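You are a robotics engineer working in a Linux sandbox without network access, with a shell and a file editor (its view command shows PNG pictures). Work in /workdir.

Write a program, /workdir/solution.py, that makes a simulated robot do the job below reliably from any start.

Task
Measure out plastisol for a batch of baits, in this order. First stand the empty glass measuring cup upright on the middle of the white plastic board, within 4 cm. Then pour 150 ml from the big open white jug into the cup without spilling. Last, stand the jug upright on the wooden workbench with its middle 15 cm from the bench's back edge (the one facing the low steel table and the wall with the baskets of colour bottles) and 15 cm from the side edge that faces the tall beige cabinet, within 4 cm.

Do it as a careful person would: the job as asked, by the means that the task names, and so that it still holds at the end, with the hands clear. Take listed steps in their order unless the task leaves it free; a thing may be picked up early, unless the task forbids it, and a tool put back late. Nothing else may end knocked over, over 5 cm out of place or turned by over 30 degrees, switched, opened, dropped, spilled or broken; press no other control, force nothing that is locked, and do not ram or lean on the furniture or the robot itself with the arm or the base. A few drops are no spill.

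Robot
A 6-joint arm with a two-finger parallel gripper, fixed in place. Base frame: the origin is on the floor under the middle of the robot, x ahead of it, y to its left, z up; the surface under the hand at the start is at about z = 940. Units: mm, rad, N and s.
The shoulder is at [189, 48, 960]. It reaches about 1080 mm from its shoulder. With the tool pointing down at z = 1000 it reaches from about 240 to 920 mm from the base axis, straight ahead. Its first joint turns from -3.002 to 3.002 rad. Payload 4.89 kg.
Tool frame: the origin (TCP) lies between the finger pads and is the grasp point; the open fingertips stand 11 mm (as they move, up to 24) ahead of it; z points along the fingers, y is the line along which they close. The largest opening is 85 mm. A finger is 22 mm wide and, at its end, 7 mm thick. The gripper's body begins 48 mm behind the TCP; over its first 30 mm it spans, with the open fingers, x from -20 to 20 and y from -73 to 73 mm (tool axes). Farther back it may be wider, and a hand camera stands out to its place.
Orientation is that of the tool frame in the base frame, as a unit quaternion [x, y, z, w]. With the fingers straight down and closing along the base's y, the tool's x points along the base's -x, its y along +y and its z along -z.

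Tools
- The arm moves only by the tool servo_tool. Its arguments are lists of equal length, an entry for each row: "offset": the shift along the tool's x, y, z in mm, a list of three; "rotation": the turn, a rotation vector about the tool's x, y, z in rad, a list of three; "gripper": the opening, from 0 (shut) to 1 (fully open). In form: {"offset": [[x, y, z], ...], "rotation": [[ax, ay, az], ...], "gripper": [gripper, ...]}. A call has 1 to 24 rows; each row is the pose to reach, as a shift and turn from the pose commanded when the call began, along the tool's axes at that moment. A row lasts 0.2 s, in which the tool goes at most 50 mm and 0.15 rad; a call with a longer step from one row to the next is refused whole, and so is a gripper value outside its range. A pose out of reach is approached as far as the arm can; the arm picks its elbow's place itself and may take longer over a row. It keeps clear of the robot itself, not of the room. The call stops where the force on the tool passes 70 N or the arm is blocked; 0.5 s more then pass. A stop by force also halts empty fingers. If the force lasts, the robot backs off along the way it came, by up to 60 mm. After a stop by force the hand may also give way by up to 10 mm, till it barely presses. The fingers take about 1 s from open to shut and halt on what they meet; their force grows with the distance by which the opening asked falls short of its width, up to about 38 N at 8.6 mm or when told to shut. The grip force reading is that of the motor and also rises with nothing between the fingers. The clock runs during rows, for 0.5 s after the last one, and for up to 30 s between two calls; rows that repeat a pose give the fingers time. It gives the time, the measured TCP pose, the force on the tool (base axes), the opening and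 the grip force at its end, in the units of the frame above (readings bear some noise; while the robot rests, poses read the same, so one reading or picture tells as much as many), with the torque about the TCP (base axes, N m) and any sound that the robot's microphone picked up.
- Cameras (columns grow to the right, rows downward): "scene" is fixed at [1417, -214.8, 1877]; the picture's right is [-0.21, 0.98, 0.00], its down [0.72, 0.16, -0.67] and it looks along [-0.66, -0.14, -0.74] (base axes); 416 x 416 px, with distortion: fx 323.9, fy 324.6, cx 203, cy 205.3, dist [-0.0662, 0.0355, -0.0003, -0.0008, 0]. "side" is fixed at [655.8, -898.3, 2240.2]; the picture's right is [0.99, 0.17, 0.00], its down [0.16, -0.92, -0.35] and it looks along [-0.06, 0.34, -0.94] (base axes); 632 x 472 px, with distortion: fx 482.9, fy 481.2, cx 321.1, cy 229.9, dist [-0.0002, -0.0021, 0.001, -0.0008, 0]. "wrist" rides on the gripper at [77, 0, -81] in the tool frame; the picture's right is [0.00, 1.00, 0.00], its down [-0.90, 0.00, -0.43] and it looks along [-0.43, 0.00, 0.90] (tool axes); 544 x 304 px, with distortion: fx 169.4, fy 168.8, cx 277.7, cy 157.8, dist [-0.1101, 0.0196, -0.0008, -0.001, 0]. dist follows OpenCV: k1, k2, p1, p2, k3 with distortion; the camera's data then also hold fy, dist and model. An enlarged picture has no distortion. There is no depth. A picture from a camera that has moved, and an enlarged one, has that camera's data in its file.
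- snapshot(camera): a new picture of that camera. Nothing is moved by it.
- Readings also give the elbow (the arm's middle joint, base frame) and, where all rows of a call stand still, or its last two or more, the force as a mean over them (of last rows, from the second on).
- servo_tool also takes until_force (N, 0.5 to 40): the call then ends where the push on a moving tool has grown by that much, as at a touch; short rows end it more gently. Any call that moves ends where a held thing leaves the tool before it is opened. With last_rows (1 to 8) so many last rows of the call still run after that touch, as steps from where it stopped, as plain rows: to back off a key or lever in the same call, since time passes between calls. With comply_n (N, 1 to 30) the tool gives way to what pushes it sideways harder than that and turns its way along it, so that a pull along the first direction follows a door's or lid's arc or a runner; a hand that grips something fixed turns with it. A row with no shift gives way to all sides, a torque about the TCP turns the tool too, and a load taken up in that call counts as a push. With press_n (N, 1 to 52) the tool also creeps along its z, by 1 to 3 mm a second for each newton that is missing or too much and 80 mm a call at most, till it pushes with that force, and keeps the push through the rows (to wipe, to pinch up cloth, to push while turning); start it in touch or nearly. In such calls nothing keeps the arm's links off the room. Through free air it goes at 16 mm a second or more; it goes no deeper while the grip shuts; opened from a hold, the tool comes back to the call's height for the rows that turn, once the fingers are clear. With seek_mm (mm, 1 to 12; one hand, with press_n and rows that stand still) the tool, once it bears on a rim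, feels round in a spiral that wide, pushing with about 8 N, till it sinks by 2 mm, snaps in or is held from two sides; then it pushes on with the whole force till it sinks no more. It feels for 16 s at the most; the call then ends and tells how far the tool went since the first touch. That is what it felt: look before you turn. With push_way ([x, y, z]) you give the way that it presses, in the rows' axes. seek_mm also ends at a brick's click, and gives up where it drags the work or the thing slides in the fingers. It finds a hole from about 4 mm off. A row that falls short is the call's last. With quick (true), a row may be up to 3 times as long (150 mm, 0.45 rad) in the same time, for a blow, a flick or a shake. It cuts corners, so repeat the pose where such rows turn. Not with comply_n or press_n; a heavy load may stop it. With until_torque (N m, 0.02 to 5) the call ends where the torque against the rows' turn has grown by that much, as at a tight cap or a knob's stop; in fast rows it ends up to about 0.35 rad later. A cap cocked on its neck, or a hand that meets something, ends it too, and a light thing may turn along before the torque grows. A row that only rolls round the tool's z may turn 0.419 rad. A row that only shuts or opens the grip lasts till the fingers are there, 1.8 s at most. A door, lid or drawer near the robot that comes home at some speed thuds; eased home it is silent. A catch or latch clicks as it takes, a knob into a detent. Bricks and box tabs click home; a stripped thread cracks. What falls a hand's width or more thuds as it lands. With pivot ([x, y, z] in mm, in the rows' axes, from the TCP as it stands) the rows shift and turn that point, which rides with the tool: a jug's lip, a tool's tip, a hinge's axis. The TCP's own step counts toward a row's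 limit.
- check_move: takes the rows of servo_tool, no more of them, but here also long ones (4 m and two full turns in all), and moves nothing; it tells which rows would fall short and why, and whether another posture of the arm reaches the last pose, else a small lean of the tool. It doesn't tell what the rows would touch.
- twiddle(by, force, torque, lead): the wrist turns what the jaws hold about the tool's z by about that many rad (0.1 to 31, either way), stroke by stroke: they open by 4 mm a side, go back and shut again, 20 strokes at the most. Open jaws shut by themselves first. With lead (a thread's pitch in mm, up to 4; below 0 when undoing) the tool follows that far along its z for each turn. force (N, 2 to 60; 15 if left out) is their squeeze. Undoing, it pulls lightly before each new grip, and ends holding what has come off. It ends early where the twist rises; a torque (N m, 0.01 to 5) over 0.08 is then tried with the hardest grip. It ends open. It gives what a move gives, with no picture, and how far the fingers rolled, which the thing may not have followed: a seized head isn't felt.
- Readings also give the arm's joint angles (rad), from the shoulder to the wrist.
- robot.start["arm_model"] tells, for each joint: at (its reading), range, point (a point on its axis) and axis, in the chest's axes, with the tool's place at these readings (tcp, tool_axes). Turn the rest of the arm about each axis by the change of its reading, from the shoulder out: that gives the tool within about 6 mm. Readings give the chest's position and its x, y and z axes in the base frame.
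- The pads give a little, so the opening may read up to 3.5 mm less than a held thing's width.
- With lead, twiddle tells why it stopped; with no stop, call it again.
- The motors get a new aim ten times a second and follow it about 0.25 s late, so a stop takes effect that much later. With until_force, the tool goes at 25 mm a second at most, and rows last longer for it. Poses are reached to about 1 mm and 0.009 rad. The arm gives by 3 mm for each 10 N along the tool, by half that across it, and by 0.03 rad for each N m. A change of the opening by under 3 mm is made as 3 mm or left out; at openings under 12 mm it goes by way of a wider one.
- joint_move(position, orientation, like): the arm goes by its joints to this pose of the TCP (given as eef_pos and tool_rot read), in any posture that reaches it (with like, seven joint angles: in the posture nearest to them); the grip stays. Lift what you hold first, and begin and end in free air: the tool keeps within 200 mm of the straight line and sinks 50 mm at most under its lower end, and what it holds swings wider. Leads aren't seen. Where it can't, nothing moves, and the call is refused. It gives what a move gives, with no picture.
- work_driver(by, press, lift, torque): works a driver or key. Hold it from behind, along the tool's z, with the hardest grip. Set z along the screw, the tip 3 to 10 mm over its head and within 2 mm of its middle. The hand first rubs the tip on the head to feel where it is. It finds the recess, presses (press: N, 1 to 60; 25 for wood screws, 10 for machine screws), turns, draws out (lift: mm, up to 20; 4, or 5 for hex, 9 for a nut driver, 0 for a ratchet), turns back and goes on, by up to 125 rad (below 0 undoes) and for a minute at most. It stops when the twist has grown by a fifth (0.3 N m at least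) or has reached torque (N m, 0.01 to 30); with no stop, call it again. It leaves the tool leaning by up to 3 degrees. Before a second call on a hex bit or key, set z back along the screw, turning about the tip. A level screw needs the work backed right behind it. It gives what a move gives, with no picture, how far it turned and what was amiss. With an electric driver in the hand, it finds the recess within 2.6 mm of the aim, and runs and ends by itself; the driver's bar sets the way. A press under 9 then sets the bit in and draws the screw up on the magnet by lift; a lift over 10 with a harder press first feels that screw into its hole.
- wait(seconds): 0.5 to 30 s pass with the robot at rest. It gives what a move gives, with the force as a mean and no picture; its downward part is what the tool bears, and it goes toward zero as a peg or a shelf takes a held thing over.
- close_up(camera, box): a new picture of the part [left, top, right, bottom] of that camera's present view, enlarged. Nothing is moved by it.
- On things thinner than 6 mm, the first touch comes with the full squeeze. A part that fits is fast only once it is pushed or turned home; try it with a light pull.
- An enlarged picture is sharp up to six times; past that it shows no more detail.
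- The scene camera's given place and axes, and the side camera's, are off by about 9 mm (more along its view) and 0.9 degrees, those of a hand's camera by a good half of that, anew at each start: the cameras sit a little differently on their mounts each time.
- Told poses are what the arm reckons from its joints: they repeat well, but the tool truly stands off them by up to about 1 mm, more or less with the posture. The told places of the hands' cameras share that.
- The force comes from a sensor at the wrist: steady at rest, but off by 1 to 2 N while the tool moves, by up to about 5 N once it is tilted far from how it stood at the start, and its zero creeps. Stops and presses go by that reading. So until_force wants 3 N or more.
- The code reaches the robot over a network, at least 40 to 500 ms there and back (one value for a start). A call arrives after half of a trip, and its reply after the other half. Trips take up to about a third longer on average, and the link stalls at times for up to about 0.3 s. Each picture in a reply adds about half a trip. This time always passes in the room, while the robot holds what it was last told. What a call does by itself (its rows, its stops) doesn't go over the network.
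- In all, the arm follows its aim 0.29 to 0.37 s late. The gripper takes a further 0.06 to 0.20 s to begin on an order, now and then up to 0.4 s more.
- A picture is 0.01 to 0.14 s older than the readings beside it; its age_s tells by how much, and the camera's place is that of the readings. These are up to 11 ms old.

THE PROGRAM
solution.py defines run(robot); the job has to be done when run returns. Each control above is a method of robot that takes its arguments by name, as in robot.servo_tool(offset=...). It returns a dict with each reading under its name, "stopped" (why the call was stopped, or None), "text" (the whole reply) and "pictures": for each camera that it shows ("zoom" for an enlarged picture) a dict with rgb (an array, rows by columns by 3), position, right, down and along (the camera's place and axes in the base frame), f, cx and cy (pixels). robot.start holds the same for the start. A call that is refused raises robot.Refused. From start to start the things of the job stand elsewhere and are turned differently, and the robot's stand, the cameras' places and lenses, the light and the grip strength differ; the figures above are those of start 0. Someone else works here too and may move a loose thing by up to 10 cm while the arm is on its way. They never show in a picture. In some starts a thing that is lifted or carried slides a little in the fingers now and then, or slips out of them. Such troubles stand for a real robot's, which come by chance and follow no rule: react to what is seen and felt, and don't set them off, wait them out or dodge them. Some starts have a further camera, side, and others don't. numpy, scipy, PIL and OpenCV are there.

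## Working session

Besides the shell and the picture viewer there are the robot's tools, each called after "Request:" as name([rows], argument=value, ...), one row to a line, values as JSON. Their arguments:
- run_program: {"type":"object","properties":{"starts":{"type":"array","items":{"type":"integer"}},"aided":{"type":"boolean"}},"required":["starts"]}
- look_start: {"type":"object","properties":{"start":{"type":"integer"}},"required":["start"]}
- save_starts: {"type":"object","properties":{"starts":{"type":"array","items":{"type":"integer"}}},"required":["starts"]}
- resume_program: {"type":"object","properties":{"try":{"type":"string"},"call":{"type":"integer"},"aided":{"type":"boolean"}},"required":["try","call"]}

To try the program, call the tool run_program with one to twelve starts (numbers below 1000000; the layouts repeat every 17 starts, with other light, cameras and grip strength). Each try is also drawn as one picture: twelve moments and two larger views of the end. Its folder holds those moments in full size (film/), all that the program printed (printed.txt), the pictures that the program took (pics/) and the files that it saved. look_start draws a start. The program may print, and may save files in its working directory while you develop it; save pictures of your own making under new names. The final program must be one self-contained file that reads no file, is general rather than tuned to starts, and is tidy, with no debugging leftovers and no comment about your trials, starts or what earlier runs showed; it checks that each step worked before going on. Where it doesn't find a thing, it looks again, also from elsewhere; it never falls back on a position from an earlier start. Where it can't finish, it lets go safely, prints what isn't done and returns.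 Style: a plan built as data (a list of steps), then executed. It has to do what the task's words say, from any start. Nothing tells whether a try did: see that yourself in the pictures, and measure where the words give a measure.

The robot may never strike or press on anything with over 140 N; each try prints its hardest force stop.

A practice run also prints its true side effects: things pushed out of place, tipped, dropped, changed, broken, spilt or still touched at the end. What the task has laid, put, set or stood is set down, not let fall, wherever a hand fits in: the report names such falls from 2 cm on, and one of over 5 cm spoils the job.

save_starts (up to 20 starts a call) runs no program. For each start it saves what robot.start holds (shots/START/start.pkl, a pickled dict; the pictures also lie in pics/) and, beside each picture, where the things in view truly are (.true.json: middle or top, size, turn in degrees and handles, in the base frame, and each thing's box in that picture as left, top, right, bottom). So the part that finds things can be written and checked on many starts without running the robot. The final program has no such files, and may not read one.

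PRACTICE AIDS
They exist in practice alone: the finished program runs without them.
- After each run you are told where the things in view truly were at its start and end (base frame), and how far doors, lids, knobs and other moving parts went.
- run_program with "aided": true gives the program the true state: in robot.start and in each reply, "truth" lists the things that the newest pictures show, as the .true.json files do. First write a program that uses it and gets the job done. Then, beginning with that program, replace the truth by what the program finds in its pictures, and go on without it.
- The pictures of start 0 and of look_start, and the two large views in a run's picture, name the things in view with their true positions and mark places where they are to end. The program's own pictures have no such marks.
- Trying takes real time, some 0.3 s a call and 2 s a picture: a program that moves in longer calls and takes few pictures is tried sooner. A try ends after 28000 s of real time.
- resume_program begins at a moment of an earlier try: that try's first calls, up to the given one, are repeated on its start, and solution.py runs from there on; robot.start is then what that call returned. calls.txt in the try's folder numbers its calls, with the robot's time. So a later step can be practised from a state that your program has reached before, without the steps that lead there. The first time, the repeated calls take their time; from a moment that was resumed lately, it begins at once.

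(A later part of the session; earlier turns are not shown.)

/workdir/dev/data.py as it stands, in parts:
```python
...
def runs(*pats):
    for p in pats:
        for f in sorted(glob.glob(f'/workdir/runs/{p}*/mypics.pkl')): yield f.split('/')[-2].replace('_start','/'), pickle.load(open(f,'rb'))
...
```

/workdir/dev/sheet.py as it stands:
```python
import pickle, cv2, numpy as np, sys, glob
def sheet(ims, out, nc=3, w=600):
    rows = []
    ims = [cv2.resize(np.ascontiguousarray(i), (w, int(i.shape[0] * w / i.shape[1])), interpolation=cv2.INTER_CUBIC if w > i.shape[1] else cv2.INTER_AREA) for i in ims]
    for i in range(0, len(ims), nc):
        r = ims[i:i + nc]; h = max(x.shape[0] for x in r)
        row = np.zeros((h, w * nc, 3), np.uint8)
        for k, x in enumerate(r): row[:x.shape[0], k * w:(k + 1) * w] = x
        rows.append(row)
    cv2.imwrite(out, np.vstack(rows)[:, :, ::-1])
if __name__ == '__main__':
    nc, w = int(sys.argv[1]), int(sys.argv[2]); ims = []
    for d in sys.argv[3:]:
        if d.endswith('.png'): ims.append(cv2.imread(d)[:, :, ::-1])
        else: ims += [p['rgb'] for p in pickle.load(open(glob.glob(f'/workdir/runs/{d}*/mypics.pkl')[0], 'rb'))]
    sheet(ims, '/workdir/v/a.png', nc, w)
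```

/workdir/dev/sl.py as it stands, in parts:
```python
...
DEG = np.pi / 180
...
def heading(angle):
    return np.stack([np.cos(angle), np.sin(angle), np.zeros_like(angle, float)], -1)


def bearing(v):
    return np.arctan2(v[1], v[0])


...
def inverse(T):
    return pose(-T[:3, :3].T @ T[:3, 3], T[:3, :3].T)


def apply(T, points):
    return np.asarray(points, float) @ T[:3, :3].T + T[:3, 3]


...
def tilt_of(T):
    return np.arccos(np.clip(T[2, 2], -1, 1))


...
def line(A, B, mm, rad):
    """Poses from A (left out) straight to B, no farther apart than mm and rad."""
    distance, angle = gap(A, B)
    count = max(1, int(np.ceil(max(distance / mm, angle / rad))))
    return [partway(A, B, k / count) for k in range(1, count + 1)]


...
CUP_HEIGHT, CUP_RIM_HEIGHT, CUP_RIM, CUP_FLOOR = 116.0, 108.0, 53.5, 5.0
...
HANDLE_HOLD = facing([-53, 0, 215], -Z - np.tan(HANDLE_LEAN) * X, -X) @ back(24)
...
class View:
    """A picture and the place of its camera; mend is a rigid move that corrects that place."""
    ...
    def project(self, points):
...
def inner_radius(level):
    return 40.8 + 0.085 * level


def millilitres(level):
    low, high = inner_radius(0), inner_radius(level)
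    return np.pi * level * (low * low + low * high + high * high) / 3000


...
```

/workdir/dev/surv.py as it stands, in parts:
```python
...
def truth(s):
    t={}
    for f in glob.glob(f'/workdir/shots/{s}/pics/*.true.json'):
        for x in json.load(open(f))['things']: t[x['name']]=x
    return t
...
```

```bash
cd /workdir; cat src/80_pour.py src/90_plan.py dev/stub.py dev/d3.py dev/data.py dev/pick.py
```

```text
# ---------------------------------------------------------------- pouring

class Pour:
    """Tilts the jug over the cup, and follows the amount by turns with the camera and the force sensor."""

    STEP, BACK, STEEPEST = 1.1 * DEG, 7 * DEG, 128 * DEG
    LAG = 0.55

    def __init__(self, job):
        self.job, self.hand = job, job.hand
        self.azimuth, self.roll = pouring_line(job)
        self.tilt = np.clip(112.5 - 2 * job.jug_weight, 94, 101) * DEG
        self.hand.move(self.tilted(0), mm=22, rad=0.07)
        began = self.hand.time
        self.weight = [self.hand.weigh() for _ in range(2)][-1]
        self.weighing_time = (self.hand.time - began) / 2
        self.trip = max(self.weighing_time - 1, 0.04)
        self.picture_time = 1.5 * self.trip + 0.03
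        self.view = self.picture()
        self.gauge, self.flow = Gauge(self.view, job.cup), Flow(job.amount)
        self.weighings = 2
        # The moment that the flow's guesses stand for, and the one at which the next call will arrive.
        self.then = self.now = self.hand.time + self.trip + self.picture_time

    def tilted(self, change, roll_share=1.0):
        return pouring(self.job.cup, self.azimuth, self.tilt + change, roll_share * self.roll, self.job.hold)

    def picture(self):
        return self.job.eyes.close_up("scene", apply(self.job.cup, 50 * Z), 108)

    def advance(self, moment):
        self.flow.run(moment - self.then)
        self.then = max(moment, self.then)

    def pause(self, seconds):
        time.sleep(max(seconds, 0))
        self.now += max(seconds, 0)

    def look(self):
        self.view = self.picture()
        self.advance(self.now - self.view.picture["age_s"])
        self.flow.see(*self.gauge.read(self.view))
        self.now += self.picture_time

    def weigh(self):
        before, self.weight = self.weight, self.hand.weigh()
        self.advance(self.hand.time - 0.4)
        self.flow.weigh(before - self.weight, 0.05 if self.weighings else 0.35)
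        self.weighings += 1
        self.now = self.hand.time + self.trip

    def steepen(self):
        self.tilt += self.STEP
        self.hand.follow([self.tilted(0)])
        self.advance(self.hand.time - 0.85 + self.LAG)
        self.flow.swell()
        self.weighings, self.now = 0, self.hand.time + self.trip

    def coax(self):
        """Tilts further and rolls the jug to and fro, since liquid at rest clings and then gushes."""
        if self.flow.amounts.mean() < 1:
            self.gauge.start_from(self.view)
        self.tilt += self.STEP * (TARGET_ML - self.flow.amount) / 50
        self.hand.follow([self.tilted(0, share) for share in (0.6, 0.2, 0.2, 0.6, 1)])
        self.advance(self.hand.time - 0.9)
        self.flow.may_start(0.4)
        self.weighings, self.now = 0, self.hand.time + self.trip

    def stream(self):
        """Keeps the stream running, and tilts back just before the amount is reached."""
        while self.tilt < self.STEEPEST:
            left = self.then + self.flow.seconds_until(TARGET_ML) - self.now - self.LAG
            running = self.flow.rate > 1.5
            if left < max(self.picture_time, 0.3) + 0.1:
                self.pause(left)
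                break
            if not running and self.flow.amount > TARGET_ML - 30:
                break
            if not running and self.weighings:
                self.coax()
            elif running and left > 3.5 and self.flow.rate < (18 if self.weighings else 12):
                self.steepen()
            elif left > self.weighing_time + self.picture_time + 0.5:
                self.weigh()
            else:
                self.pause(0.3 - self.picture_time)
            self.look()
        self.advance(self.now + self.LAG)
        self.settle([])

    def dip(self):
        """Lets a splash more out."""
        if self.flow.rate < 15:
            self.tilt += self.STEP
            self.flow.swell()
        rows = int(np.clip(self.flow.seconds_until(TARGET_ML) / 0.2, 2, 8))
        self.flow.run(0.2 * rows)
        self.settle([self.tilted(-share * self.BACK) for share in (0.6, 0.2)] + [self.tilted(0)] * rows)

    def settle(self, poses):
        """Runs through the poses, tilts back so that the stream breaks off, and reads the amount."""
        self.hand.follow(poses + [self.tilted(-self.BACK)])
        self.flow.stop()
        self.hand.weigh(1.5)
        self.flow.see(*self.gauge.read(self.picture()))


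def pour(job):
    """Pours the amount, and ends with the jug level over the cup again."""
    sight = sight_from_afar(job)
    if sight.max() + job.cup_sight.max() - (sight + job.cup_sight).max() > 0.55:
        job.cup_sight = None
        raise Trouble("the cup has been moved")
    over, pouring_now = job.hand.tool, Pour(job)
    try:
        pouring_now.stream()
        for _ in range(5):
            if TARGET_ML - 60 < pouring_now.flow.amount < TARGET_ML - 10:
                pouring_now.dip()
    finally:
        job.amount = pouring_now.flow.amount
        job.poured = job.amount > TARGET_ML - 20
    job.hand.move(over, mm=22, rad=0.1)
    check_hold(job)


# ---------------------------------------------------------------- the plan

def check_result(job):
    """Measures where the jug and the cup stand, and takes the hand away."""
    find(job, "jug")
    find(job, "cup")
    job.hand.travel(SURVEY_POSES[-1], job.space())
    job.checked = True


def let_go(job):
    """Stands what is held on the bench, opens the fingers and draws the hand back."""
    hand = job.hand
    hand.weigh()
    if job.held and hand.opening > 2:
        if job.way_down:
            set_jug_down(job)
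            return
        hand.move(raised(hand.tool, -70), mm=4, touch=6)
    if job.held:
        setattr(job, job.held, job.grounded(hand.tool @ inverse(job.hold)))
    release(job)
    if job.bench is not None:
        space = Space(job.space(True).boxes, [], hand.opening)
        ways = [hand.tool @ back(distance) for distance in (85, 60, 40)]
        flip = np.sign(hand.joints[4])
        hand.move(next((way for way in ways if space.allows([way], flip, 0)), hand.tool), mm=12)


def cup_miss(job):
    return np.linalg.norm((apply(job.cup, CUP_MIDDLE) - job.board[:3, 3])[:2])


def jug_miss(job):
    return np.linalg.norm((job.jug[:3, 3] - apply(job.bench, JUG_PLACE))[:2])


Step = namedtuple("Step", "name act done")
PLAN = [
    Step("find the bench, the board, the cup and the jug", survey,
         lambda job: all(thing is not None for thing in (job.bench, job.board, job.cup, job.jug))),
    Step("stand the cup on the middle of the board", place_cup,
         lambda job: job.cup is not None and cup_miss(job) < 20),
    Step("check where the cup stands", check_cup, lambda job: job.cup_sight is not None),
    Step("bring the jug over the cup", fetch_jug, lambda job: job.poured or job.held == "jug"),
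    Step("pour 150 ml into the cup", pour, lambda job: job.poured),
    Step("stand the jug 15 cm from the bench's back and side edges", place_jug,
         lambda job: job.poured and not job.held and job.jug is not None and jug_miss(job) < 22),
    Step("check both places and take the hand away", check_result, lambda job: job.checked),
]
TRIES = 6


def attempt(robot, job, name, act):
    try:
        act(job)
    except (Trouble, robot.Refused) as trouble:
        print(f"Could not {name}: {trouble}.")
        return False
    return True


def run(robot):
    """Does the first step that is not done, until none is left or one has failed too often."""
    job, tries = Job(robot), Counter()
    while True:
        left = [step for step in PLAN if not step.done(job)]
        if not left:
            print(f"Done: about {job.amount:.0f} ml poured; the cup stands {cup_miss(job):.0f} mm "
                  f"and the jug {jug_miss(job):.0f} mm from their places.")
            return
        step = left[0]
        tries[step.name] += 1
        if tries[step.name] > TRIES:
            break
        if not attempt(robot, job, step.name, step.act):
            if not any(attempt(robot, job, "let go", let_go) for _ in range(3)):
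                break
    if job.held:
        attempt(robot, job, "let go", let_go)
    print("Not done: " + "; ".join(step.name for step in left) + ".")
import pickle
JUG, CUP = 'plastisol jug', 'measuring cup'
def true_jug(t):
    T = t[JUG]; y = T['yaw'] * DEG; return standing(np.r_[T['centre'][:2], T['foot_top_z'][0]], y)
def true_cup(t):
    T = t[CUP]; y = T['yaw'] * DEG; return standing(np.r_[T['centre'][:2], T['foot_top_z'][0]] + 19 * heading(y), y)
class Rec:
    """Records everything that passes."""
    def __init__(s, robot):
        s.robot = robot; s.start = robot.start; s.Refused = robot.Refused; s.truth = {}; s.pics = []; s.log = []; s.tag = ''; s.note(robot.start, 'start', {})
    def note(s, r, name, kw):
        for x in r.get('truth') or []:
            if x['name'] in (JUG, CUP, 'white board', 'workbench top', 'plastic board'): s.truth[x['name']] = x
        if 'eef_pos' in r: s.T = pose(r['eef_pos'], Rotation.from_quat(r['tool_rot']).as_matrix()); s.r = r
        s.log.append(dict(name=name, tag=s.tag, T=s.T, truth=dict(s.truth), **{k: r.get(k) for k in ('time', 'mean force', 'contact_force', 'wrist_torque', 'opening', 'gripper_force', 'stopped', 'joint angles')}))
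        if name in ('snapshot', 'close_up'):
            s.pics.append(dict(list(r['pictures'].values())[0], tag=s.tag, cam=kw['camera'], kind=name, T=s.T, truth=dict(s.truth), time=s.r['time'], opening=s.r['opening']))
        return r
    def __getattr__(s, name): return lambda **kw: s.note(getattr(s.robot, name)(**kw), name, kw)
    def save(s): pickle.dump(s.pics, open('mypics.pkl', 'wb')); pickle.dump(s.log, open('log.pkl', 'wb'))
def read_marks(job):
    R = job.hand.robot
    R.tag = 'marks'; job.hand.grip(85); sp = job.space(True); c = apply(job.cup, 36 * Z); best = []
    for az in range(0, 360, 10):
        eye = c + 215 * heading(az * DEG) + 25 * Z
        T = facing(eye, c - eye, -Z) @ inverse(CAMERA_ON_TOOL); q = joints_for(T, 1)
        if sp.room(q)[0] > 12 and q[4] > 0.35: best.append((abs(np.cos(az * DEG - yaw_of(job.cup))), az, T))
    if best: job.hand.travel(min(best)[2], sp); job.eyes.close_up('wrist', c + 15 * Z, 75)
# ---- development wrapper: records and prints, uses truth only for reporting
_run = run
def run(robot):
    R = Rec(robot); G = globals(); np.set_printoptions(suppress=True, precision=1)
    def wrap_fn(name, after, tag=None, owner=None):
        f = getattr(owner, name) if owner else G[name]
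        def g(*a, **k):
            if tag: R.tag = tag if isinstance(tag, str) else tag(*a)
            r = f(*a, **k)
            if after: print(after(r, *a), end=' ')
            return r
        if owner: setattr(owner, name, g)
        else: G[name] = g
    def err(T, name):
        if T is None: return 'None'
        if CUP not in R.truth or JUG not in R.truth: return '%s %.0f' % (T[:2, 3].round(), yaw_of(T) / DEG)
        t = (true_cup if name == 'cup' else true_jug)(R.truth); return 'e%s %.0f' % ((T - t)[:2, 3].round(), wrap(yaw_of(T) - yaw_of(t)) / DEG)
    for n, s in dict(spot_bench='B', spot_board='b', spot_cup='c', spot_jug_body='j', spot_jug_mouth='m', spot_jug_handle='h').items(): pass
    wrap_fn('find', None, lambda job, name: name)
    wrap_fn('confirm', None, lambda job, name: 'near ' + name)
    wrap_fn('lift', lambda r, *a: 'W%.1f' % r)
    def true_sag(T):
        if JUG not in R.truth: return ''
        t = R.truth[JUG]; c, h = apply(inverse(T), [t['centre'], t['handles'][0]]); ss = np.arange(-16, 25, .5) * DEG
        return '/%.0f,%.0f' % (ss[np.argmin([abs(apply(inverse(sagged(s)), [-2, 0, 144])[0] - c[0]) for s in ss])] / DEG, h[2])
    wrap_fn('check_hold', None, 'hold')
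    wrap_fn('spot_hold', lambda r, v, *a: 's%.0f%s' % (r[0][0] / DEG, true_sag(v.tool)))
    wrap_fn('sight_from_afar', lambda r, job: 'afar %.1f' % r.max() + ('' if job.cup_sight is None else ' d%.2f' % (r.max() + job.cup_sight.max() - (r + job.cup_sight).max())), 'afar')
    wrap_fn('__init__', lambda r, p, job: '\nPOUR az %.0f/%.0f cam %.0f el %.0f cupyaw %.0f trip %.2f grip %.0f t%.0f' % (p.azimuth / DEG, p.roll / DEG, job.bearing_of_watcher() / DEG, np.arcsin(unit(job.watcher - job.cup[:3, 3])[2]) / DEG, yaw_of(job.cup) / DEG, p.trip, job.hand.readings['gripper_force'], job.hand.time), 'empty', Pour)
    last = {}
    def rd(r, g, v): ok = r[1] > 5; k = np.argmax(np.where(ok, r[2], -9)); last['g'] = 'g%.0f/%.1f' % (r[1][k], r[2][k] - r[2][ok & (abs(r[1] - r[1][k]) > 15)].max()); last['w'] = r[0]; return ''
    f = Gauge.read
    def read(g, v): r = f(g, v); rd(r, g, v); return r
    Gauge.read = read
    def st(r, p, *a): R.pics[-1].update(cup=p.job.cup, est=(p.then, p.flow.amount, p.flow.rate)); return '%.0f+%.0f(%s)' % (p.flow.amount, p.flow.rate, last['g']) if p.flow.amount else '%.0f' % (9.4 * last['w'])
    wrap_fn('look', st, 'pour', Pour); wrap_fn('settle', lambda *a: 'END ' + st(*a), 'back', Pour)
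    wrap_fn('steepen', lambda r, p: '|%.0f' % (p.tilt / DEG), None, Pour); wrap_fn('coax', lambda r, p: '~%.0f' % (p.tilt / DEG), None, Pour); wrap_fn('dip', lambda r, p: 'dip%.0f' % (p.tilt / DEG), None, Pour)
    wrap_fn('stop', lambda r, f: 'stop%.0f' % f.amount, None, Flow)
    jobs = []; wrap_fn('__init__', lambda r, j, *a: jobs.append(j) or '', 'survey', Job)
    try:
        _run(R); job = jobs[0]; print('t%.0f bench' % job.hand.time, job.bench[:2, 3].round(), 'board', job.board[:2, 3].round())
        R.tag = 'end'; job.eyes.close_up('scene', apply(job.cup, 50 * Z), 108); R.pics[-1].update(cup=job.cup); read_marks(job); R.pics[-1].update(cup=job.cup)
    except Exception:
        import traceback; print(traceback.format_exc()[-900:])
    finally: R.save()
import pickle, glob, sys
sys.path.insert(0,'/workdir/dev')
from sl import *
from sheet import sheet
def runs(*pats):
    for p in pats:
        for f in sorted(glob.glob(f'/workdir/runs/{p}*/mypics.pkl')): yield f.split('/')[-2].replace('_start','/'), pickle.load(open(f,'rb'))
def dots(im, px, col=(255,0,0), r=0):
    for u,v in np.reshape(px,(-1,2)): cv2.circle(im,(int(round(u)),int(round(v))),r,col,-1)
np.set_printoptions(suppress=True, precision=1, linewidth=200)
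def ortho(v,c,half,n):
    g=np.linspace(-half,half,n); pts=apply(c,np.stack(np.broadcast_arrays(g[None,:],-g[:,None],0*g[:,None]),-1)); px=v.project(pts).astype(np.float32)
    return cv2.remap(v.rgb,px[...,0],px[...,1],cv2.INTER_LINEAR).astype(np.uint8)
def wv(p,M=np.eye(4)): return View(p,p['T']@M@inverse(p['T']),p['T'],p['opening'])
MID=np.array([450.,-450,940])
import pickle, sys, glob
sys.path.insert(0,'/workdir/dev')
from sheet import sheet
nc,w=int(sys.argv[1]),int(sys.argv[2]); tags=sys.argv[3].split(','); kind=sys.argv[4]; ims=[]
for d in sys.argv[5:]:
    for f in sorted(glob.glob(f'/workdir/runs/{d}/mypics.pkl')):
        ims+=[p['rgb'] for p in pickle.load(open(f,'rb')) if p['tag'] in tags and kind in ('any',p['kind'])]
print(len(ims)); sheet(ims,'/workdir/v/a.png',nc,w)
```

```bash
cd /workdir; for d in runs/052_*; do echo "== $d"; cat $d/printed.txt | cut -c1-900; done; python dev/pick.py 4 480 marks any '052_*'
```

```text
== runs/052_start105
 W6.3 afar 2.4 W5.5 W6.5 s1/2,14 s4/4,15 s12/13,17 afar 2.2 d0.16 
POUR az 110/-18 cam 11 el 64 cupyaw -89 trip 0.10 grip 23 t120 ~103 1 1 ~106 0 0 ~109 22+20(g26/0.4) 32+10(g30/0.9) |110 43+14(g44/0.8) 70+14(g75/0.2) |112 91+18(g92/0.2) 113+14(g116/0.3) 133+12(g143/0.1) 137+11(g141/0.1) 142+11(g143/0.1) stop150 END 146+0(g139/0.2) Could not pour 150 ml into the cup: stopped in row 6: the held thing left the tool; the commanded pose is now the measured one.
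Could not stand the jug 15 cm from the bench's back and side edges: the jug is not where it was.
Could not find the bench, the board, the cup and the jug: the jug is not to be seen.
Could not find the bench, the board, the cup and the jug: the jug is not to be seen.
Could not find the bench, the board, the cup and the jug: the jug is not to be seen.
Could not find the bench, the board, the cup and the jug: the jug is not to be seen.
Could not find the bench, the board, the cup and the jug: the jug is not to be seen.
Not done: find the bench, the board, the cup and the jug; stand the jug 15 cm from the bench's back and side edges; check both places and take the hand away.
t275 bench [ 282. -305.] board [ 779. -421.]
== runs/052_start122
 W6.3 afar 2.2 W6.1 W7.0 s0/2,16 s0/2,14 s3/4,16 afar 2.2 d0.00 
POUR az 165/-18 cam 77 el 65 cupyaw -148 trip 0.35 grip 36 t142 ~102 0 0 ~105 15+10(g161/0.1) |106 43+15(g138/0.1) 45+7(g135/0.1) |107 56+10(g138/0.0) |108 71+12(g138/0.0) 81+7(g136/0.1) |110 109+10(g341/0.0) |111 140+12(g138/0.0) stop152 END 153+0(g138/0.1) s3/4,15 s2/4,16 Done: about 153 ml poured; the cup stands 6 mm and the jug 2 mm from their places.
t196 bench [ 282. -301.] board [ 782. -420.]
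== runs/052_start128
 W6.0 afar 2.1 W6.0 W6.2 s1/4,16 s5/6,18 s10/10,19 afar 2.7 d0.00 
POUR az 190/-18 cam 101 el 67 cupyaw 103 trip 0.25 grip 40 t128 ~104 3 6 ~107 30+16(g56/0.4) 69+10(g73/0.6) |108 92+15(g93/0.1) 112+9(g109/0.4) |109 126+12(g126/0.4) 133+12(g165/0.1) 141+12(g143/0.1) stop152 END 154+0(g160/0.1) s10/11,19 s11/12,19 Done: about 154 ml poured; the cup stands 4 mm and the jug 3 mm from their places.
t179 bench [ 182. -206.] board [ 681. -322.]
== runs/052_start133
 W6.2 afar 2.6 W6.1 W6.1 s1/2,15 s0/2,16 s0/2,16 afar 2.3 d0.00 
POUR az 215/18 cam -28 el 58 cupyaw -26 trip 0.45 grip 32 t159 ~104 0 0 ~107 4 35+7(g115/0.2) |108 64+12(g115/0.3) |109 105+12(g115/0.4) 114+6(g115/0.3) |110 123+8(g116/0.2) |111 134+9(g115/0.2) 133+7(g115/0.2) 129+5(g115/0.2) |112 137+8(g116/0.1) stop151 END 129+0(g115/0.1) stop138 END 121+0(g24/0.1) dip114 stop130 END 140+0(g24/0.0) dip115 s0/2,15 s1/2,15 Done: about 140 ml poured; the cup stands 3 mm and the jug 2 mm from their places.
t235 bench [ 182. -255.] board [ 687. -371.]
== runs/052_start137
 W6.0 afar 2.1 W6.0 W6.0 s0/2,16 Could not bring the jug over the cup: the jug has left the fingers.
Could not bring the jug over the cup: the jug is not where it was.
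Could not find the bench, the board, the cup and the jug: the jug is not to be seen.
Could not bring the jug over the cup: the jug did not come up with the hand.
Could not bring the jug over the cup: the jug has been moved.
Could not bring the jug over the cup: the jug has been moved.
Could not bring the jug over the cup: the jug has been moved.
Not done: bring the jug over the cup; pour 150 ml into the cup; stand the jug 15 cm from the bench's back and side edges; check both places and take the hand away.
t254 bench [ 231. -256.] board [ 727. -369.]
== runs/052_start140
 W6.2 afar 2.1 W5.7 W4.9 s1/2,13 s3/4,15 s8/8,17 afar 2.4 d0.00 
POUR az 105/18 cam -168 el 52 cupyaw -169 trip 0.15 grip 30 t135 ~104 6 19+6(g164/0.2) |105 36+12(g136/0.2) 51+8(g118/0.2) |106 93+13(g120/0.1) 113+8(g112/0.1) |108 121+12(g112/0.2) 126+6(g119/0.2) |109 131+10(g125/0.1) 132+8(g119/0.0) 133+7(g126/0.1) 138+5(g126/0.1) 132+0(g125/0.1) stop132 END 132+0(g126/0.0) stop141 END 140+0(g136/0.1) dip110 s10/12,18 Could not stand the jug 15 cm from the bench's back and side edges: the jug has left the fingers.
Could not stand the jug 15 cm from the bench's back and side edges: stopped in row 4: the held thing left the tool; the commanded pose is now the measured one.
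W5.4 Done: about 140 ml poured; the cup stands 7 mm and the jug 1 mm from their places.
t253 bench [ 283. -256.] board [ 783. -370.]
== runs/052_start141
 W5.4 afar 2.5 W4.8 W5.9 s0/2,15 s0/2,14 s5/6,17 afar 2.5 d0.06 
POUR az 110/-18 cam 6 el 64 cupyaw -52 trip 0.35 grip 32 t138 ~104 0 0 ~107 0 0 ~111 1 4 ~114 22+15(g28/0.0) 37+8(g45/0.0) |115 72+14(g80/0.1) 99+10(g115/0.1) |116 126+14(g126/0.1) 133+12(g128/0.1) stop150 END 150+0(g174/0.1) s12/12,16 s14/15,17 Done: about 150 ml poured; the cup stands 7 mm and the jug 4 mm from their places.
t200 bench [ 231. -305.] board [ 727. -422.]
== runs/052_start153
 W5.8 afar 2.5 W6.5 Could not bring the jug over the cup: stopped in row 6: the held thing left the tool; the commanded pose is now the measured one.
W6.1 W6.6 s2/2,15 s0/2,15 s7/7,16 afar 2.1 d0.01 
POUR az 115/-18 cam 3 el 52 cupyaw 8 trip 0.15 grip 29 t154 ~102 0 3 ~106 10+8(g149/0.1) |107 58+20(g70/0.2) 57+11(g88/0.2) |108 81+15(g88/0.2) 91+10(g92/0.2) |109 95+11(g92/0.1) |110 97+12(g92/0.1) 97+6(g88/0.1) |111 98+8(g95/0.2) |112 110+12(g21/0.0) 118+8(g118/0.5) |113 157+15(g189/0.2) stop170 END 200+0(g203/0.8) s11/10,16 s19/20,17 Done: about 200 ml poured; the cup stands 4 mm and the jug 6 mm from their places.
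t205 bench [ 182. -255.] board [ 679. -373.]
== runs/052_start158
 W5.8 afar 2.4 W5.2 W5.3 s0/2,14 s1/2,13 s2/2,14 afar 1.9 d0.00 
POUR az 215/18 cam -25 el 61 cupyaw -55 trip 0.10 grip 21 t125 ~104 2 6 ~108 30+22(g25/0.3) 60+19(g62/0.6) 76+12(g77/0.5) |109 100+14(g101/0.8) 117+10(g118/0.6) |110 129+14(g129/0.5) 132+12(g130/0.6) 135+11(g138/0.6) 138+10(g136/0.6) 142+10(g142/0.6) stop150 END 149+0(g25/0.1) s2/2,14 s1/2,14 Done: about 149 ml poured; the cup stands 6 mm and the jug 3 mm from their places.
t168 bench [ 234. -304.] board [ 729. -423.]
== runs/052_start170
 W6.3 afar 1.9 W6.0 W6.7 s1/2,14 s1/2,14 s2/4,15 afar 1.9 d0.00 
POUR az 115/-18 cam 9 el 62 cupyaw 12 trip 0.10 grip 21 t127 ~102 0 0 ~106 1 5 ~109 25+20(g26/0.5) 32+10(g30/0.6) |110 46+14(g45/0.3) 67+12(g67/0.1) |111 82+15(g80/0.2) 103+12(g103/0.3) |112 118+16(g116/0.0) 132+10(g130/0.2) 136+9(g133/0.2) 139+9(g138/0.1) 142+8(g158/0.1) stop150 END 150+0(g154/0.3) s3/4,15 s2/4,15 Done: about 150 ml poured; the cup stands 2 mm and the jug 3 mm from their places.
t176 bench [ 182. -255.] board [ 681. -371.]
== runs/052_start21
 Could not stand the cup on the middle of the board: the fingers met the cup on their way in.
W5.8 afar 2.0 W6.4 W5.1 s0/2,14 s0/2,14 s7/7,17 afar 1.8 d0.00 
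POUR az 115/-18 cam 11 el 64 cupyaw -63 trip 0.05 grip 22 t125 ~104 5 24+8(g106/0.0) |105 29+11(g26/0.0) |106 32+13(g26/0.4) 40+8(g36/0.4) |108 56+14(g59/0.3) 74+12(g77/0.2) |109 92+16(g98/0.3) 113+13(g118/0.1) |110 145+16(g148/0.2) stop155 END 154+0(g151/0.3) s8/7,17 s11/11,17 Done: about 154 ml poured; the cup stands 7 mm and the jug 4 mm from their places.
t171 bench [ 280. -255.] board [ 779. -372.]
== runs/052_start42
 W5.8 afar 2.8 W5.5 W6.8 s1/2,15 s1/2,14 s2/2,16 afar 2.6 d0.00 
POUR az 110/18 cam -158 el 35 cupyaw -157 trip 0.25 grip 30 t136 Could not pour 150 ml into the cup: row 1 steps farther than a row can; nothing moved.
s3/4,15 W6.8 s0/2,15 s0/2,16 s1/2,17 afar 2.6 d0.00 
POUR az 110/18 cam -158 el 35 cupyaw -157 trip 0.30 grip 30 t194 Could not pour 150 ml into the cup: row 1 steps farther than a row can; nothing moved.
s2/3,18 W6.6 s0/2,15 s1/2,16 s2/3,17 afar 2.6 d0.00 
POUR az 110/18 cam -158 el 35 cupyaw -157 trip 0.35 grip 30 t253 Could not pour 150 ml into the cup: row 1 steps farther than a row can; nothing moved.
s2/3,17 W6.5 s0/2,15 s1/2,15 s2/3,15 afar 2.6 d0.00 
POUR az 110/18 cam -158 el 35 cupyaw -157 trip 0.25 grip 30 t311 ~103 0 0 ~106 21+16(g18/0.6) 37+8(g36/0.3) |107 54+12(g55/1.0) 76+9(g77/1.4) |108 96+14(g98/1.4) 115+9(g115/1.5) |109 130+12(g130/1.3) 136+12(g136/1.6) stop150 END 150+0(g151/1.5) s2/3,15 s2/3,16 Done: about 150 ml poured; the cup stands 2 mm and the jug 4 mm from their places.
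t362 bench [ 282. -256.] board [ 778. -372.]
11
```

View /workdir/v/a.png

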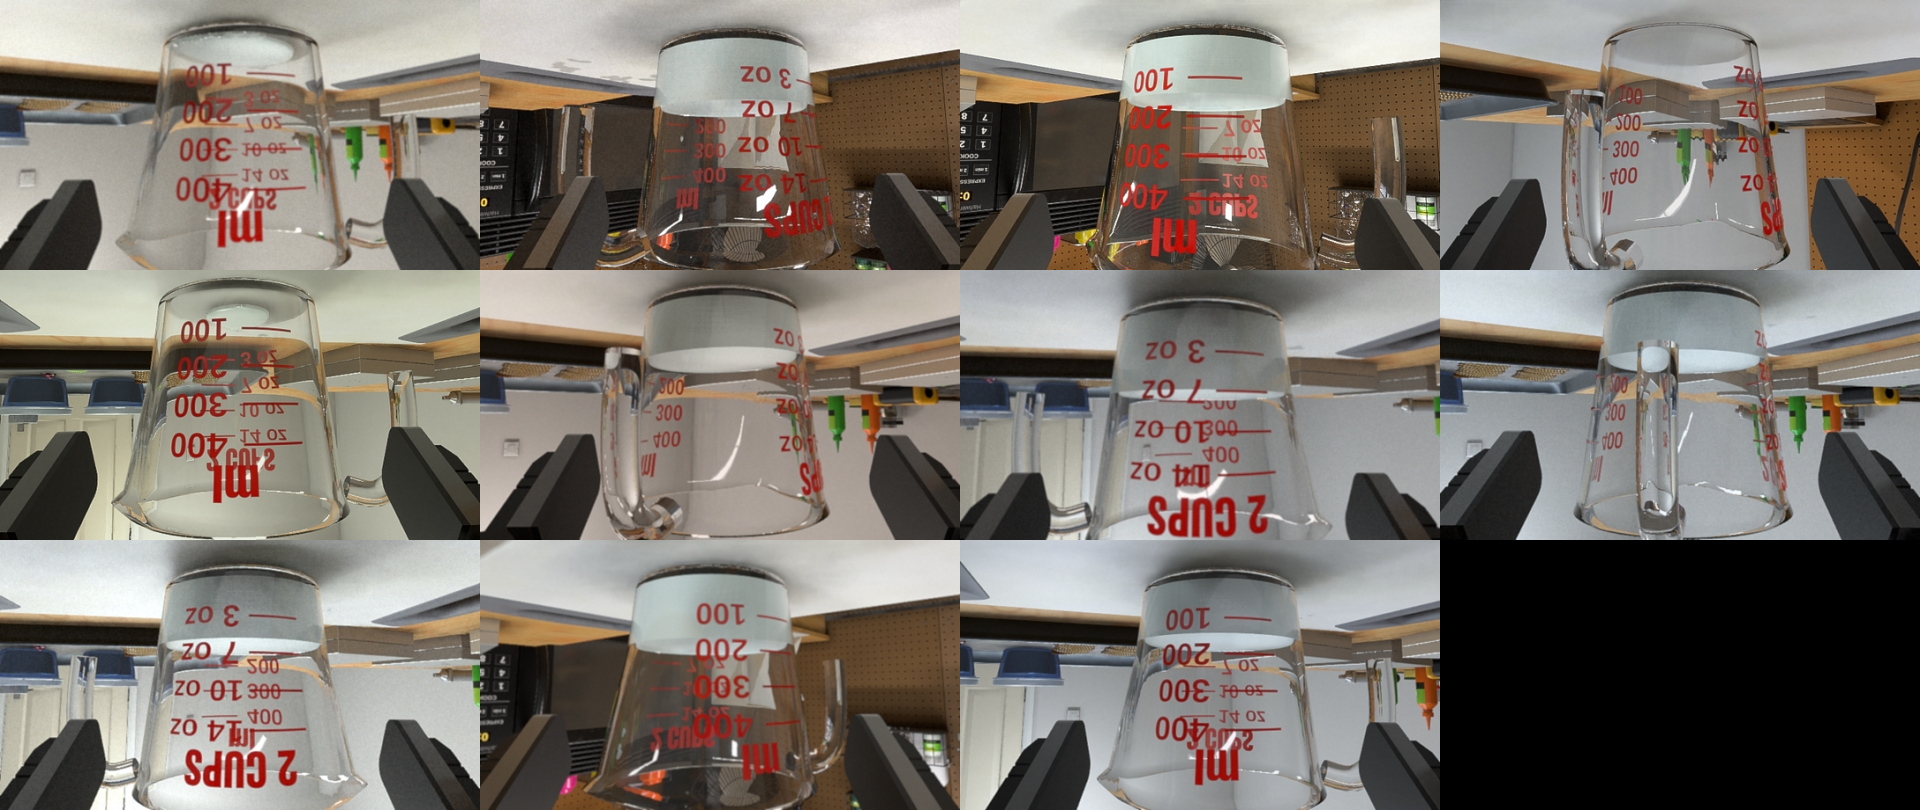

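```bash
cd /workdir; cat > dev/w1.py <<'E'
from data import *
import matplotlib; matplotlib.use('Agg')
E
python -c "import matplotlib; print(matplotlib.__version__)"; cat dev/plot.py dev/sheet.py; ls runs | sed 's/_start.*//' | uniq -c | tail -14 | tr '\n' ' '
cat > dev/w1.py <<'E'
from data import *
for r in sys.argv[1:]:
    L=pickle.load(open(f'/workdir/runs/{r}/log.pkl','rb')); print(r)
    for l in L:
        if l['tag'] in('empty','pour','back') and l['name'] in('wait','servo_tool'):
            print(l['name'][:2],'%.2f'%l['time'],'%.2f'%(tilt_of(l['T']@inverse(HANDLE_HOLD))/DEG),l['mean force'],l['contact_force'],l['wrist_torque'])
E
cd dev; python w1.py 052_start122 052_start140
```

```text
import numpy as np, cv2
COL=[(0,0,220),(0,160,0),(220,0,0),(0,140,200),(160,0,160),(120,120,0),(0,0,0),(120,120,120),(0,200,200),(200,120,255),(255,160,60),(60,60,140)]
def plot(series, w=700, h=300, title='', line=True):
    im=np.full((h,w,3),255,np.uint8)
    X=np.concatenate([np.asarray(s[0],float) for s in series]); Y=np.concatenate([np.asarray(s[1],float) for s in series])
    x0,x1,y0,y1=np.nanmin(X),np.nanmax(X),np.nanmin(Y),np.nanmax(Y)+1e-9
    fx=lambda x:int(45+(x-x0)/(x1-x0)*(w-55)); fy=lambda y:int(h-20-(y-y0)/(y1-y0)*(h-30))
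    def ticks(a,b):
        s=10**np.floor(np.log10((b-a)/4)); s*= 5 if (b-a)/s>25 else 2 if (b-a)/s>12 else 1
        return np.arange(np.ceil(a/s)*s,b,s)
    for t in ticks(x0,x1): cv2.line(im,(fx(t),0),(fx(t),h-20),(225,)*3); cv2.putText(im,'%g'%round(t,4),(fx(t)-10,h-5),0,.38,(0,0,0))
    for t in ticks(y0,y1): cv2.line(im,(45,fy(t)),(w,fy(t)),(225,)*3); cv2.putText(im,'%g'%round(t,4),(2,fy(t)+4),0,.38,(0,0,0))
    for i,s in enumerate(series):
        P=[(fx(x),fy(y)) for x,y in zip(s[0],s[1]) if np.isfinite(x) and np.isfinite(y)]
        if line: cv2.polylines(im,[np.array(P,np.int32)],False,COL[i%12],1,cv2.LINE_AA)
        for p in P: cv2.circle(im,p,2,COL[i%12],-1)
    cv2.putText(im,title,(55,14),0,.45,(0,0,0)); return im
import pickle, cv2, numpy as np, sys, glob
def sheet(ims, out, nc=3, w=600):
    rows = []
    ims = [cv2.resize(np.ascontiguousarray(i), (w, int(i.shape[0] * w / i.shape[1])), interpolation=cv2.INTER_CUBIC if w > i.shape[1] else cv2.INTER_AREA) for i in ims]
    for i in range(0, len(ims), nc):
        r = ims[i:i + nc]; h = max(x.shape[0] for x in r)
        row = np.zeros((h, w * nc, 3), np.uint8)
        for k, x in enumerate(r): row[:x.shape[0], k * w:(k + 1) * w] = x
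        rows.append(row)
    cv2.imwrite(out, np.vstack(rows)[:, :, ::-1])
if __name__ == '__main__':
    nc, w = int(sys.argv[1]), int(sys.argv[2]); ims = []
    for d in sys.argv[3:]:
        if d.endswith('.png'): ims.append(cv2.imread(d)[:, :, ::-1])
        else: ims += [p['rgb'] for p in pickle.load(open(glob.glob(f'/workdir/runs/{d}*/mypics.pkl')[0], 'rb'))]
    sheet(ims, '/workdir/v/a.png', nc, w)
      1 034       3 035       1 036       1 037      10 038       8 039       3 040       8 041       1 042       3 045       6 046       1 047      12 051      12 052 052_start122
se 138.80 101.18 None [-7.2, 1.0, -4.4] [0.22, 1.12, 0.15]
wa 140.10 101.22 [-6.77, 0.98, -4.57] [-6.4, 1.1, -4.5] [0.21, 1.06, 0.1]
wa 141.50 101.22 [-6.78, 1.03, -4.56] [-6.7, 0.9, -4.8] [0.17, 1.05, 0.14]
se 143.90 104.98 None [-7.5, 1.8, -5.0] [0.24, 1.09, 0.04]
wa 145.70 104.80 [-7.17, 1.02, -4.72] [-6.9, 1.2, -4.6] [0.2, 1.09, 0.11]
se 149.10 107.85 None [-7.3, 1.4, -4.8] [0.22, 1.14, 0.12]
se 150.80 109.17 None [-7.1, 0.7, -5.0] [0.15, 1.1, 0.17]
wa 152.60 109.17 [-7.34, 0.85, -4.89] [-7.0, 0.9, -4.9] [0.16, 1.1, 0.14]
se 154.20 110.13 None [-7.2, 0.9, -4.4] [0.2, 1.19, 0.14]
se 155.80 111.40 None [-7.6, 0.6, -4.5] [0.19, 1.24, 0.2]
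wa 157.60 111.40 [-7.25, 0.67, -4.62] [-7.2, 1.0, -4.4] [0.22, 1.21, 0.12]
se 159.20 112.56 None [-7.6, 1.0, -4.8] [0.21, 1.24, 0.18]
se 160.80 113.48 None [-8.1, 0.7, -4.6] [0.19, 1.3, 0.2]
se 162.40 106.42 None [-8.0, 0.8, -4.5] [0.17, 1.16, 0.2]
wa 164.80 106.52 [-7.7, 0.62, -4.47] [-7.7, 0.7, -4.4] [0.17, 1.16, 0.2]
se 166.90 93.42 None [-6.2, 1.1, -5.7] [0.22, 0.86, 0.03]
052_start140
se 132.40 108.53 None [-3.1, -0.2, -5.1] [0.42, 0.29, 0.26]
wa 133.50 108.59 [-3.18, -0.34, -4.97] [-3.0, -0.3, -5.1] [0.42, 0.29, 0.28]
wa 134.70 108.59 [-3.08, -0.32, -4.98] [-3.2, -0.3, -5.1] [0.42, 0.3, 0.3]
se 136.90 112.15 None [-3.4, -0.3, -5.3] [0.35, 0.31, 0.27]
wa 138.30 112.14 [-3.43, -0.3, -5.39] [-3.5, -0.2, -5.4] [0.34, 0.32, 0.3]
se 139.50 112.84 None [-3.1, -0.6, -5.4] [0.33, 0.29, 0.26]
wa 141.00 112.80 [-3.22, -0.56, -5.47] [-3.3, -0.4, -5.5] [0.34, 0.3, 0.26]
se 142.30 114.01 None [-3.2, -0.3, -5.5] [0.34, 0.3, 0.24]
wa 143.70 114.09 [-3.14, -0.29, -5.55] [-3.0, -0.2, -5.5] [0.35, 0.28, 0.22]
se 145.00 115.26 None [-2.7, -0.2, -5.7] [0.35, 0.25, 0.18]
wa 146.40 115.26 [-2.86, -0.03, -5.72] [-2.9, 0.0, -5.6] [0.38, 0.27, 0.18]
se 147.70 116.30 None [-2.8, -0.1, -5.3] [0.38, 0.32, 0.2]
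wa 149.70 116.30 [-2.87, -0.08, -5.41] [-2.9, -0.1, -5.5] [0.37, 0.32, 0.2]
wa 151.10 116.30 [-2.87, -0.08, -5.42] [-2.8, -0.1, -5.5] [0.37, 0.32, 0.2]
se 152.40 109.35 None [-2.9, 0.2, -5.0] [0.42, 0.27, 0.23]
wa 154.50 109.35 [-3.09, 0.35, -5.53] [-3.0, 0.6, -5.6] [0.38, 0.25, 0.22]
se 158.00 110.35 None [-3.0, 0.4, -5.2] [0.42, 0.3, 0.22]
wa 160.10 110.44 [-2.98, 0.56, -5.18] [-3.0, 0.8, -5.1] [0.45, 0.31, 0.21]
se 162.20 93.20 None [-2.3, -0.2, -5.2] [0.47, 0.23, 0.23]Traceback (most recent call last):
  File "<string>", line 1, in <module>
    import matplotlib; print(matplotlib.__version__)
    ^^^^^^^^^^^^^^^^^
ModuleNotFoundError: No module named 'matplotlib'
```

```bash
cd /workdir/dev; cat > w2.py <<'E'
from data import *
ims=[]
for n,P in runs(*sys.argv[1:]):
    F=[p for p in P if p['tag'] in('empty','pour','back')]
    if not F: continue
    e=max(k for k,p in enumerate(F) if p['tag']=='empty' and (k==0 or F[k-1]['tag']!='empty')); F=F[e:]
    b=next(k for k,p in enumerate(F) if p['tag']=='back')
    ims+=[F[k]['rgb'] for k in (0,max(b-7,1),max(b-4,1),b-1,b)]; print(n,F[0]['rgb'].shape)
sheet(ims,'/workdir/v/a.png',5,330)
E
python w2.py 052_start122 052_start128 052_start133 052_start140 052_start141 052_start153
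```

```text
052/122 (416, 416, 3)
052/128 (416, 416, 3)
052/133 (416, 416, 3)
052/140 (416, 416, 3)
052/141 (416, 416, 3)
052/153 (416, 416, 3)
```

View /workdir/v/a.png

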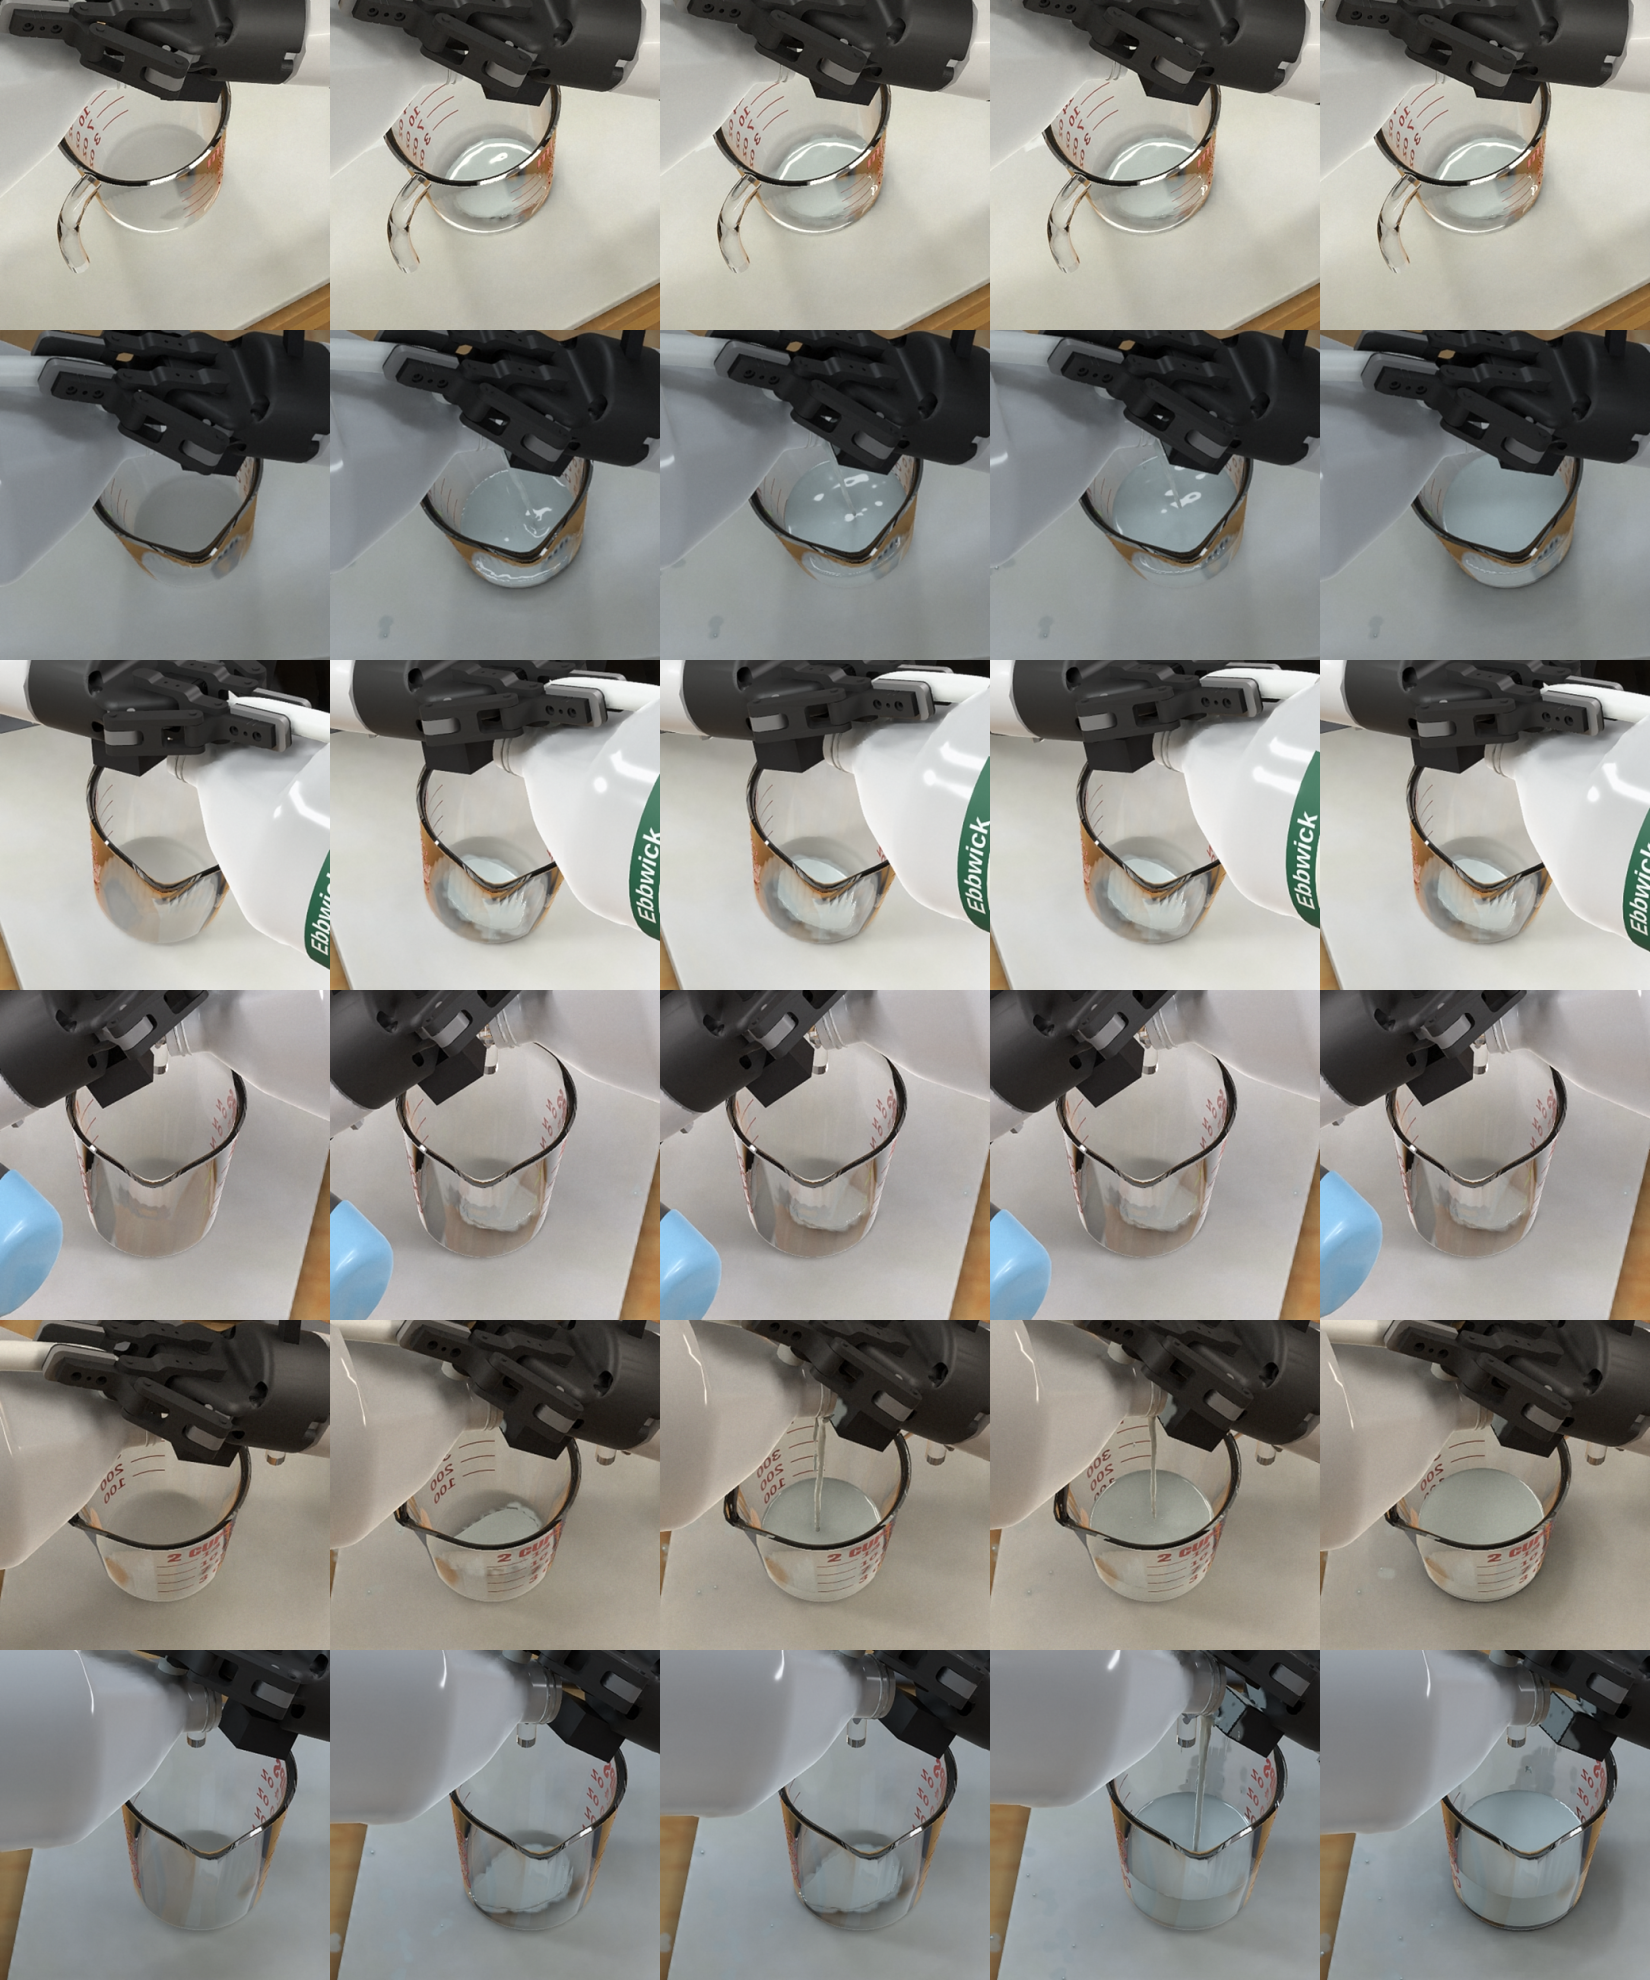

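```bash
cd /workdir/dev; cat > mk.py <<'E'
"""true amounts from the low wrist picture"""
from data import *
import os, json
LV=np.arange(-12,52,0.2)
def marks(p):
    v=View(p); cup=p['cup']; floor=apply(cup,CUP_FLOOR*Z)
    a=bearing(v.eye-floor)+np.linspace(-50,50,150)*DEG; l=LV[:,None,None]
    px=v.project(floor+inner_radius(l)*heading(a)+l*Z).astype(np.float32)
    im=cv2.remap(v.rgb,px[...,0],px[...,1],cv2.INTER_LINEAR)
    L=np.log(im+12); red=ndimage.maximum_filter(L[...,0]-L[...,1]>0.45,7)
    g=ndimage.gaussian_filter1d(L.mean(-1),2,0,order=1); g[red]=0
    up=np.tanh(g/0.01).mean(1); ab=np.abs(np.tanh(g/0.006)).mean(1)
    foot=LV[np.argmax(np.where(abs(LV)<3.5,np.median(g,1),-9))]
    tint=np.median(L@[-2,1,1],1)
    pk=[k for k in range(5,len(LV)-5) if LV[k]>foot+6 and up[k]==up[k-5:k+6].max() and up[k]>0.3]
    top=LV[pk[0]] if pk else foot
    return im,foot,top
if __name__=='__main__':
    T=json.load(open('true.json')) if os.path.exists('true.json') else {}; ims=[]
    for n,P in runs(*sys.argv[1:]):
        if P[-1]['tag']!='marks' or 'cup' not in P[-1] or P[-1]['cam']!='wrist': continue
        im,foot,top=marks(P[-1]); im=np.ascontiguousarray(im.astype(np.uint8)[::-1])
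        for y in (foot,top): r=len(LV)-1-int(round((y-LV[0])/0.2)); cv2.line(im,(0,r),(15,r),(0,0,255)); cv2.line(im,(135,r),(150,r),(0,0,255))
        T[n]=round(float(millilitres(top-foot))); cv2.putText(im,'%s %d'%(n,T[n]),(2,315),0,.5,(0,0,255)); ims.append(im); print(n,T[n],end='; ')
    json.dump(T,open('true.json','w')); sheet(ims,'/workdir/v/a.png',12,150)
E
python mk.py 04 05
```

```text
Traceback (most recent call last):
  File "/workdir/dev/mk.py", line 21, in <module>
    if P[-1]['tag']!='marks' or 'cup' not in P[-1] or P[-1]['cam']!='wrist': continue
       ~^^^^
IndexError: list index out of range
```

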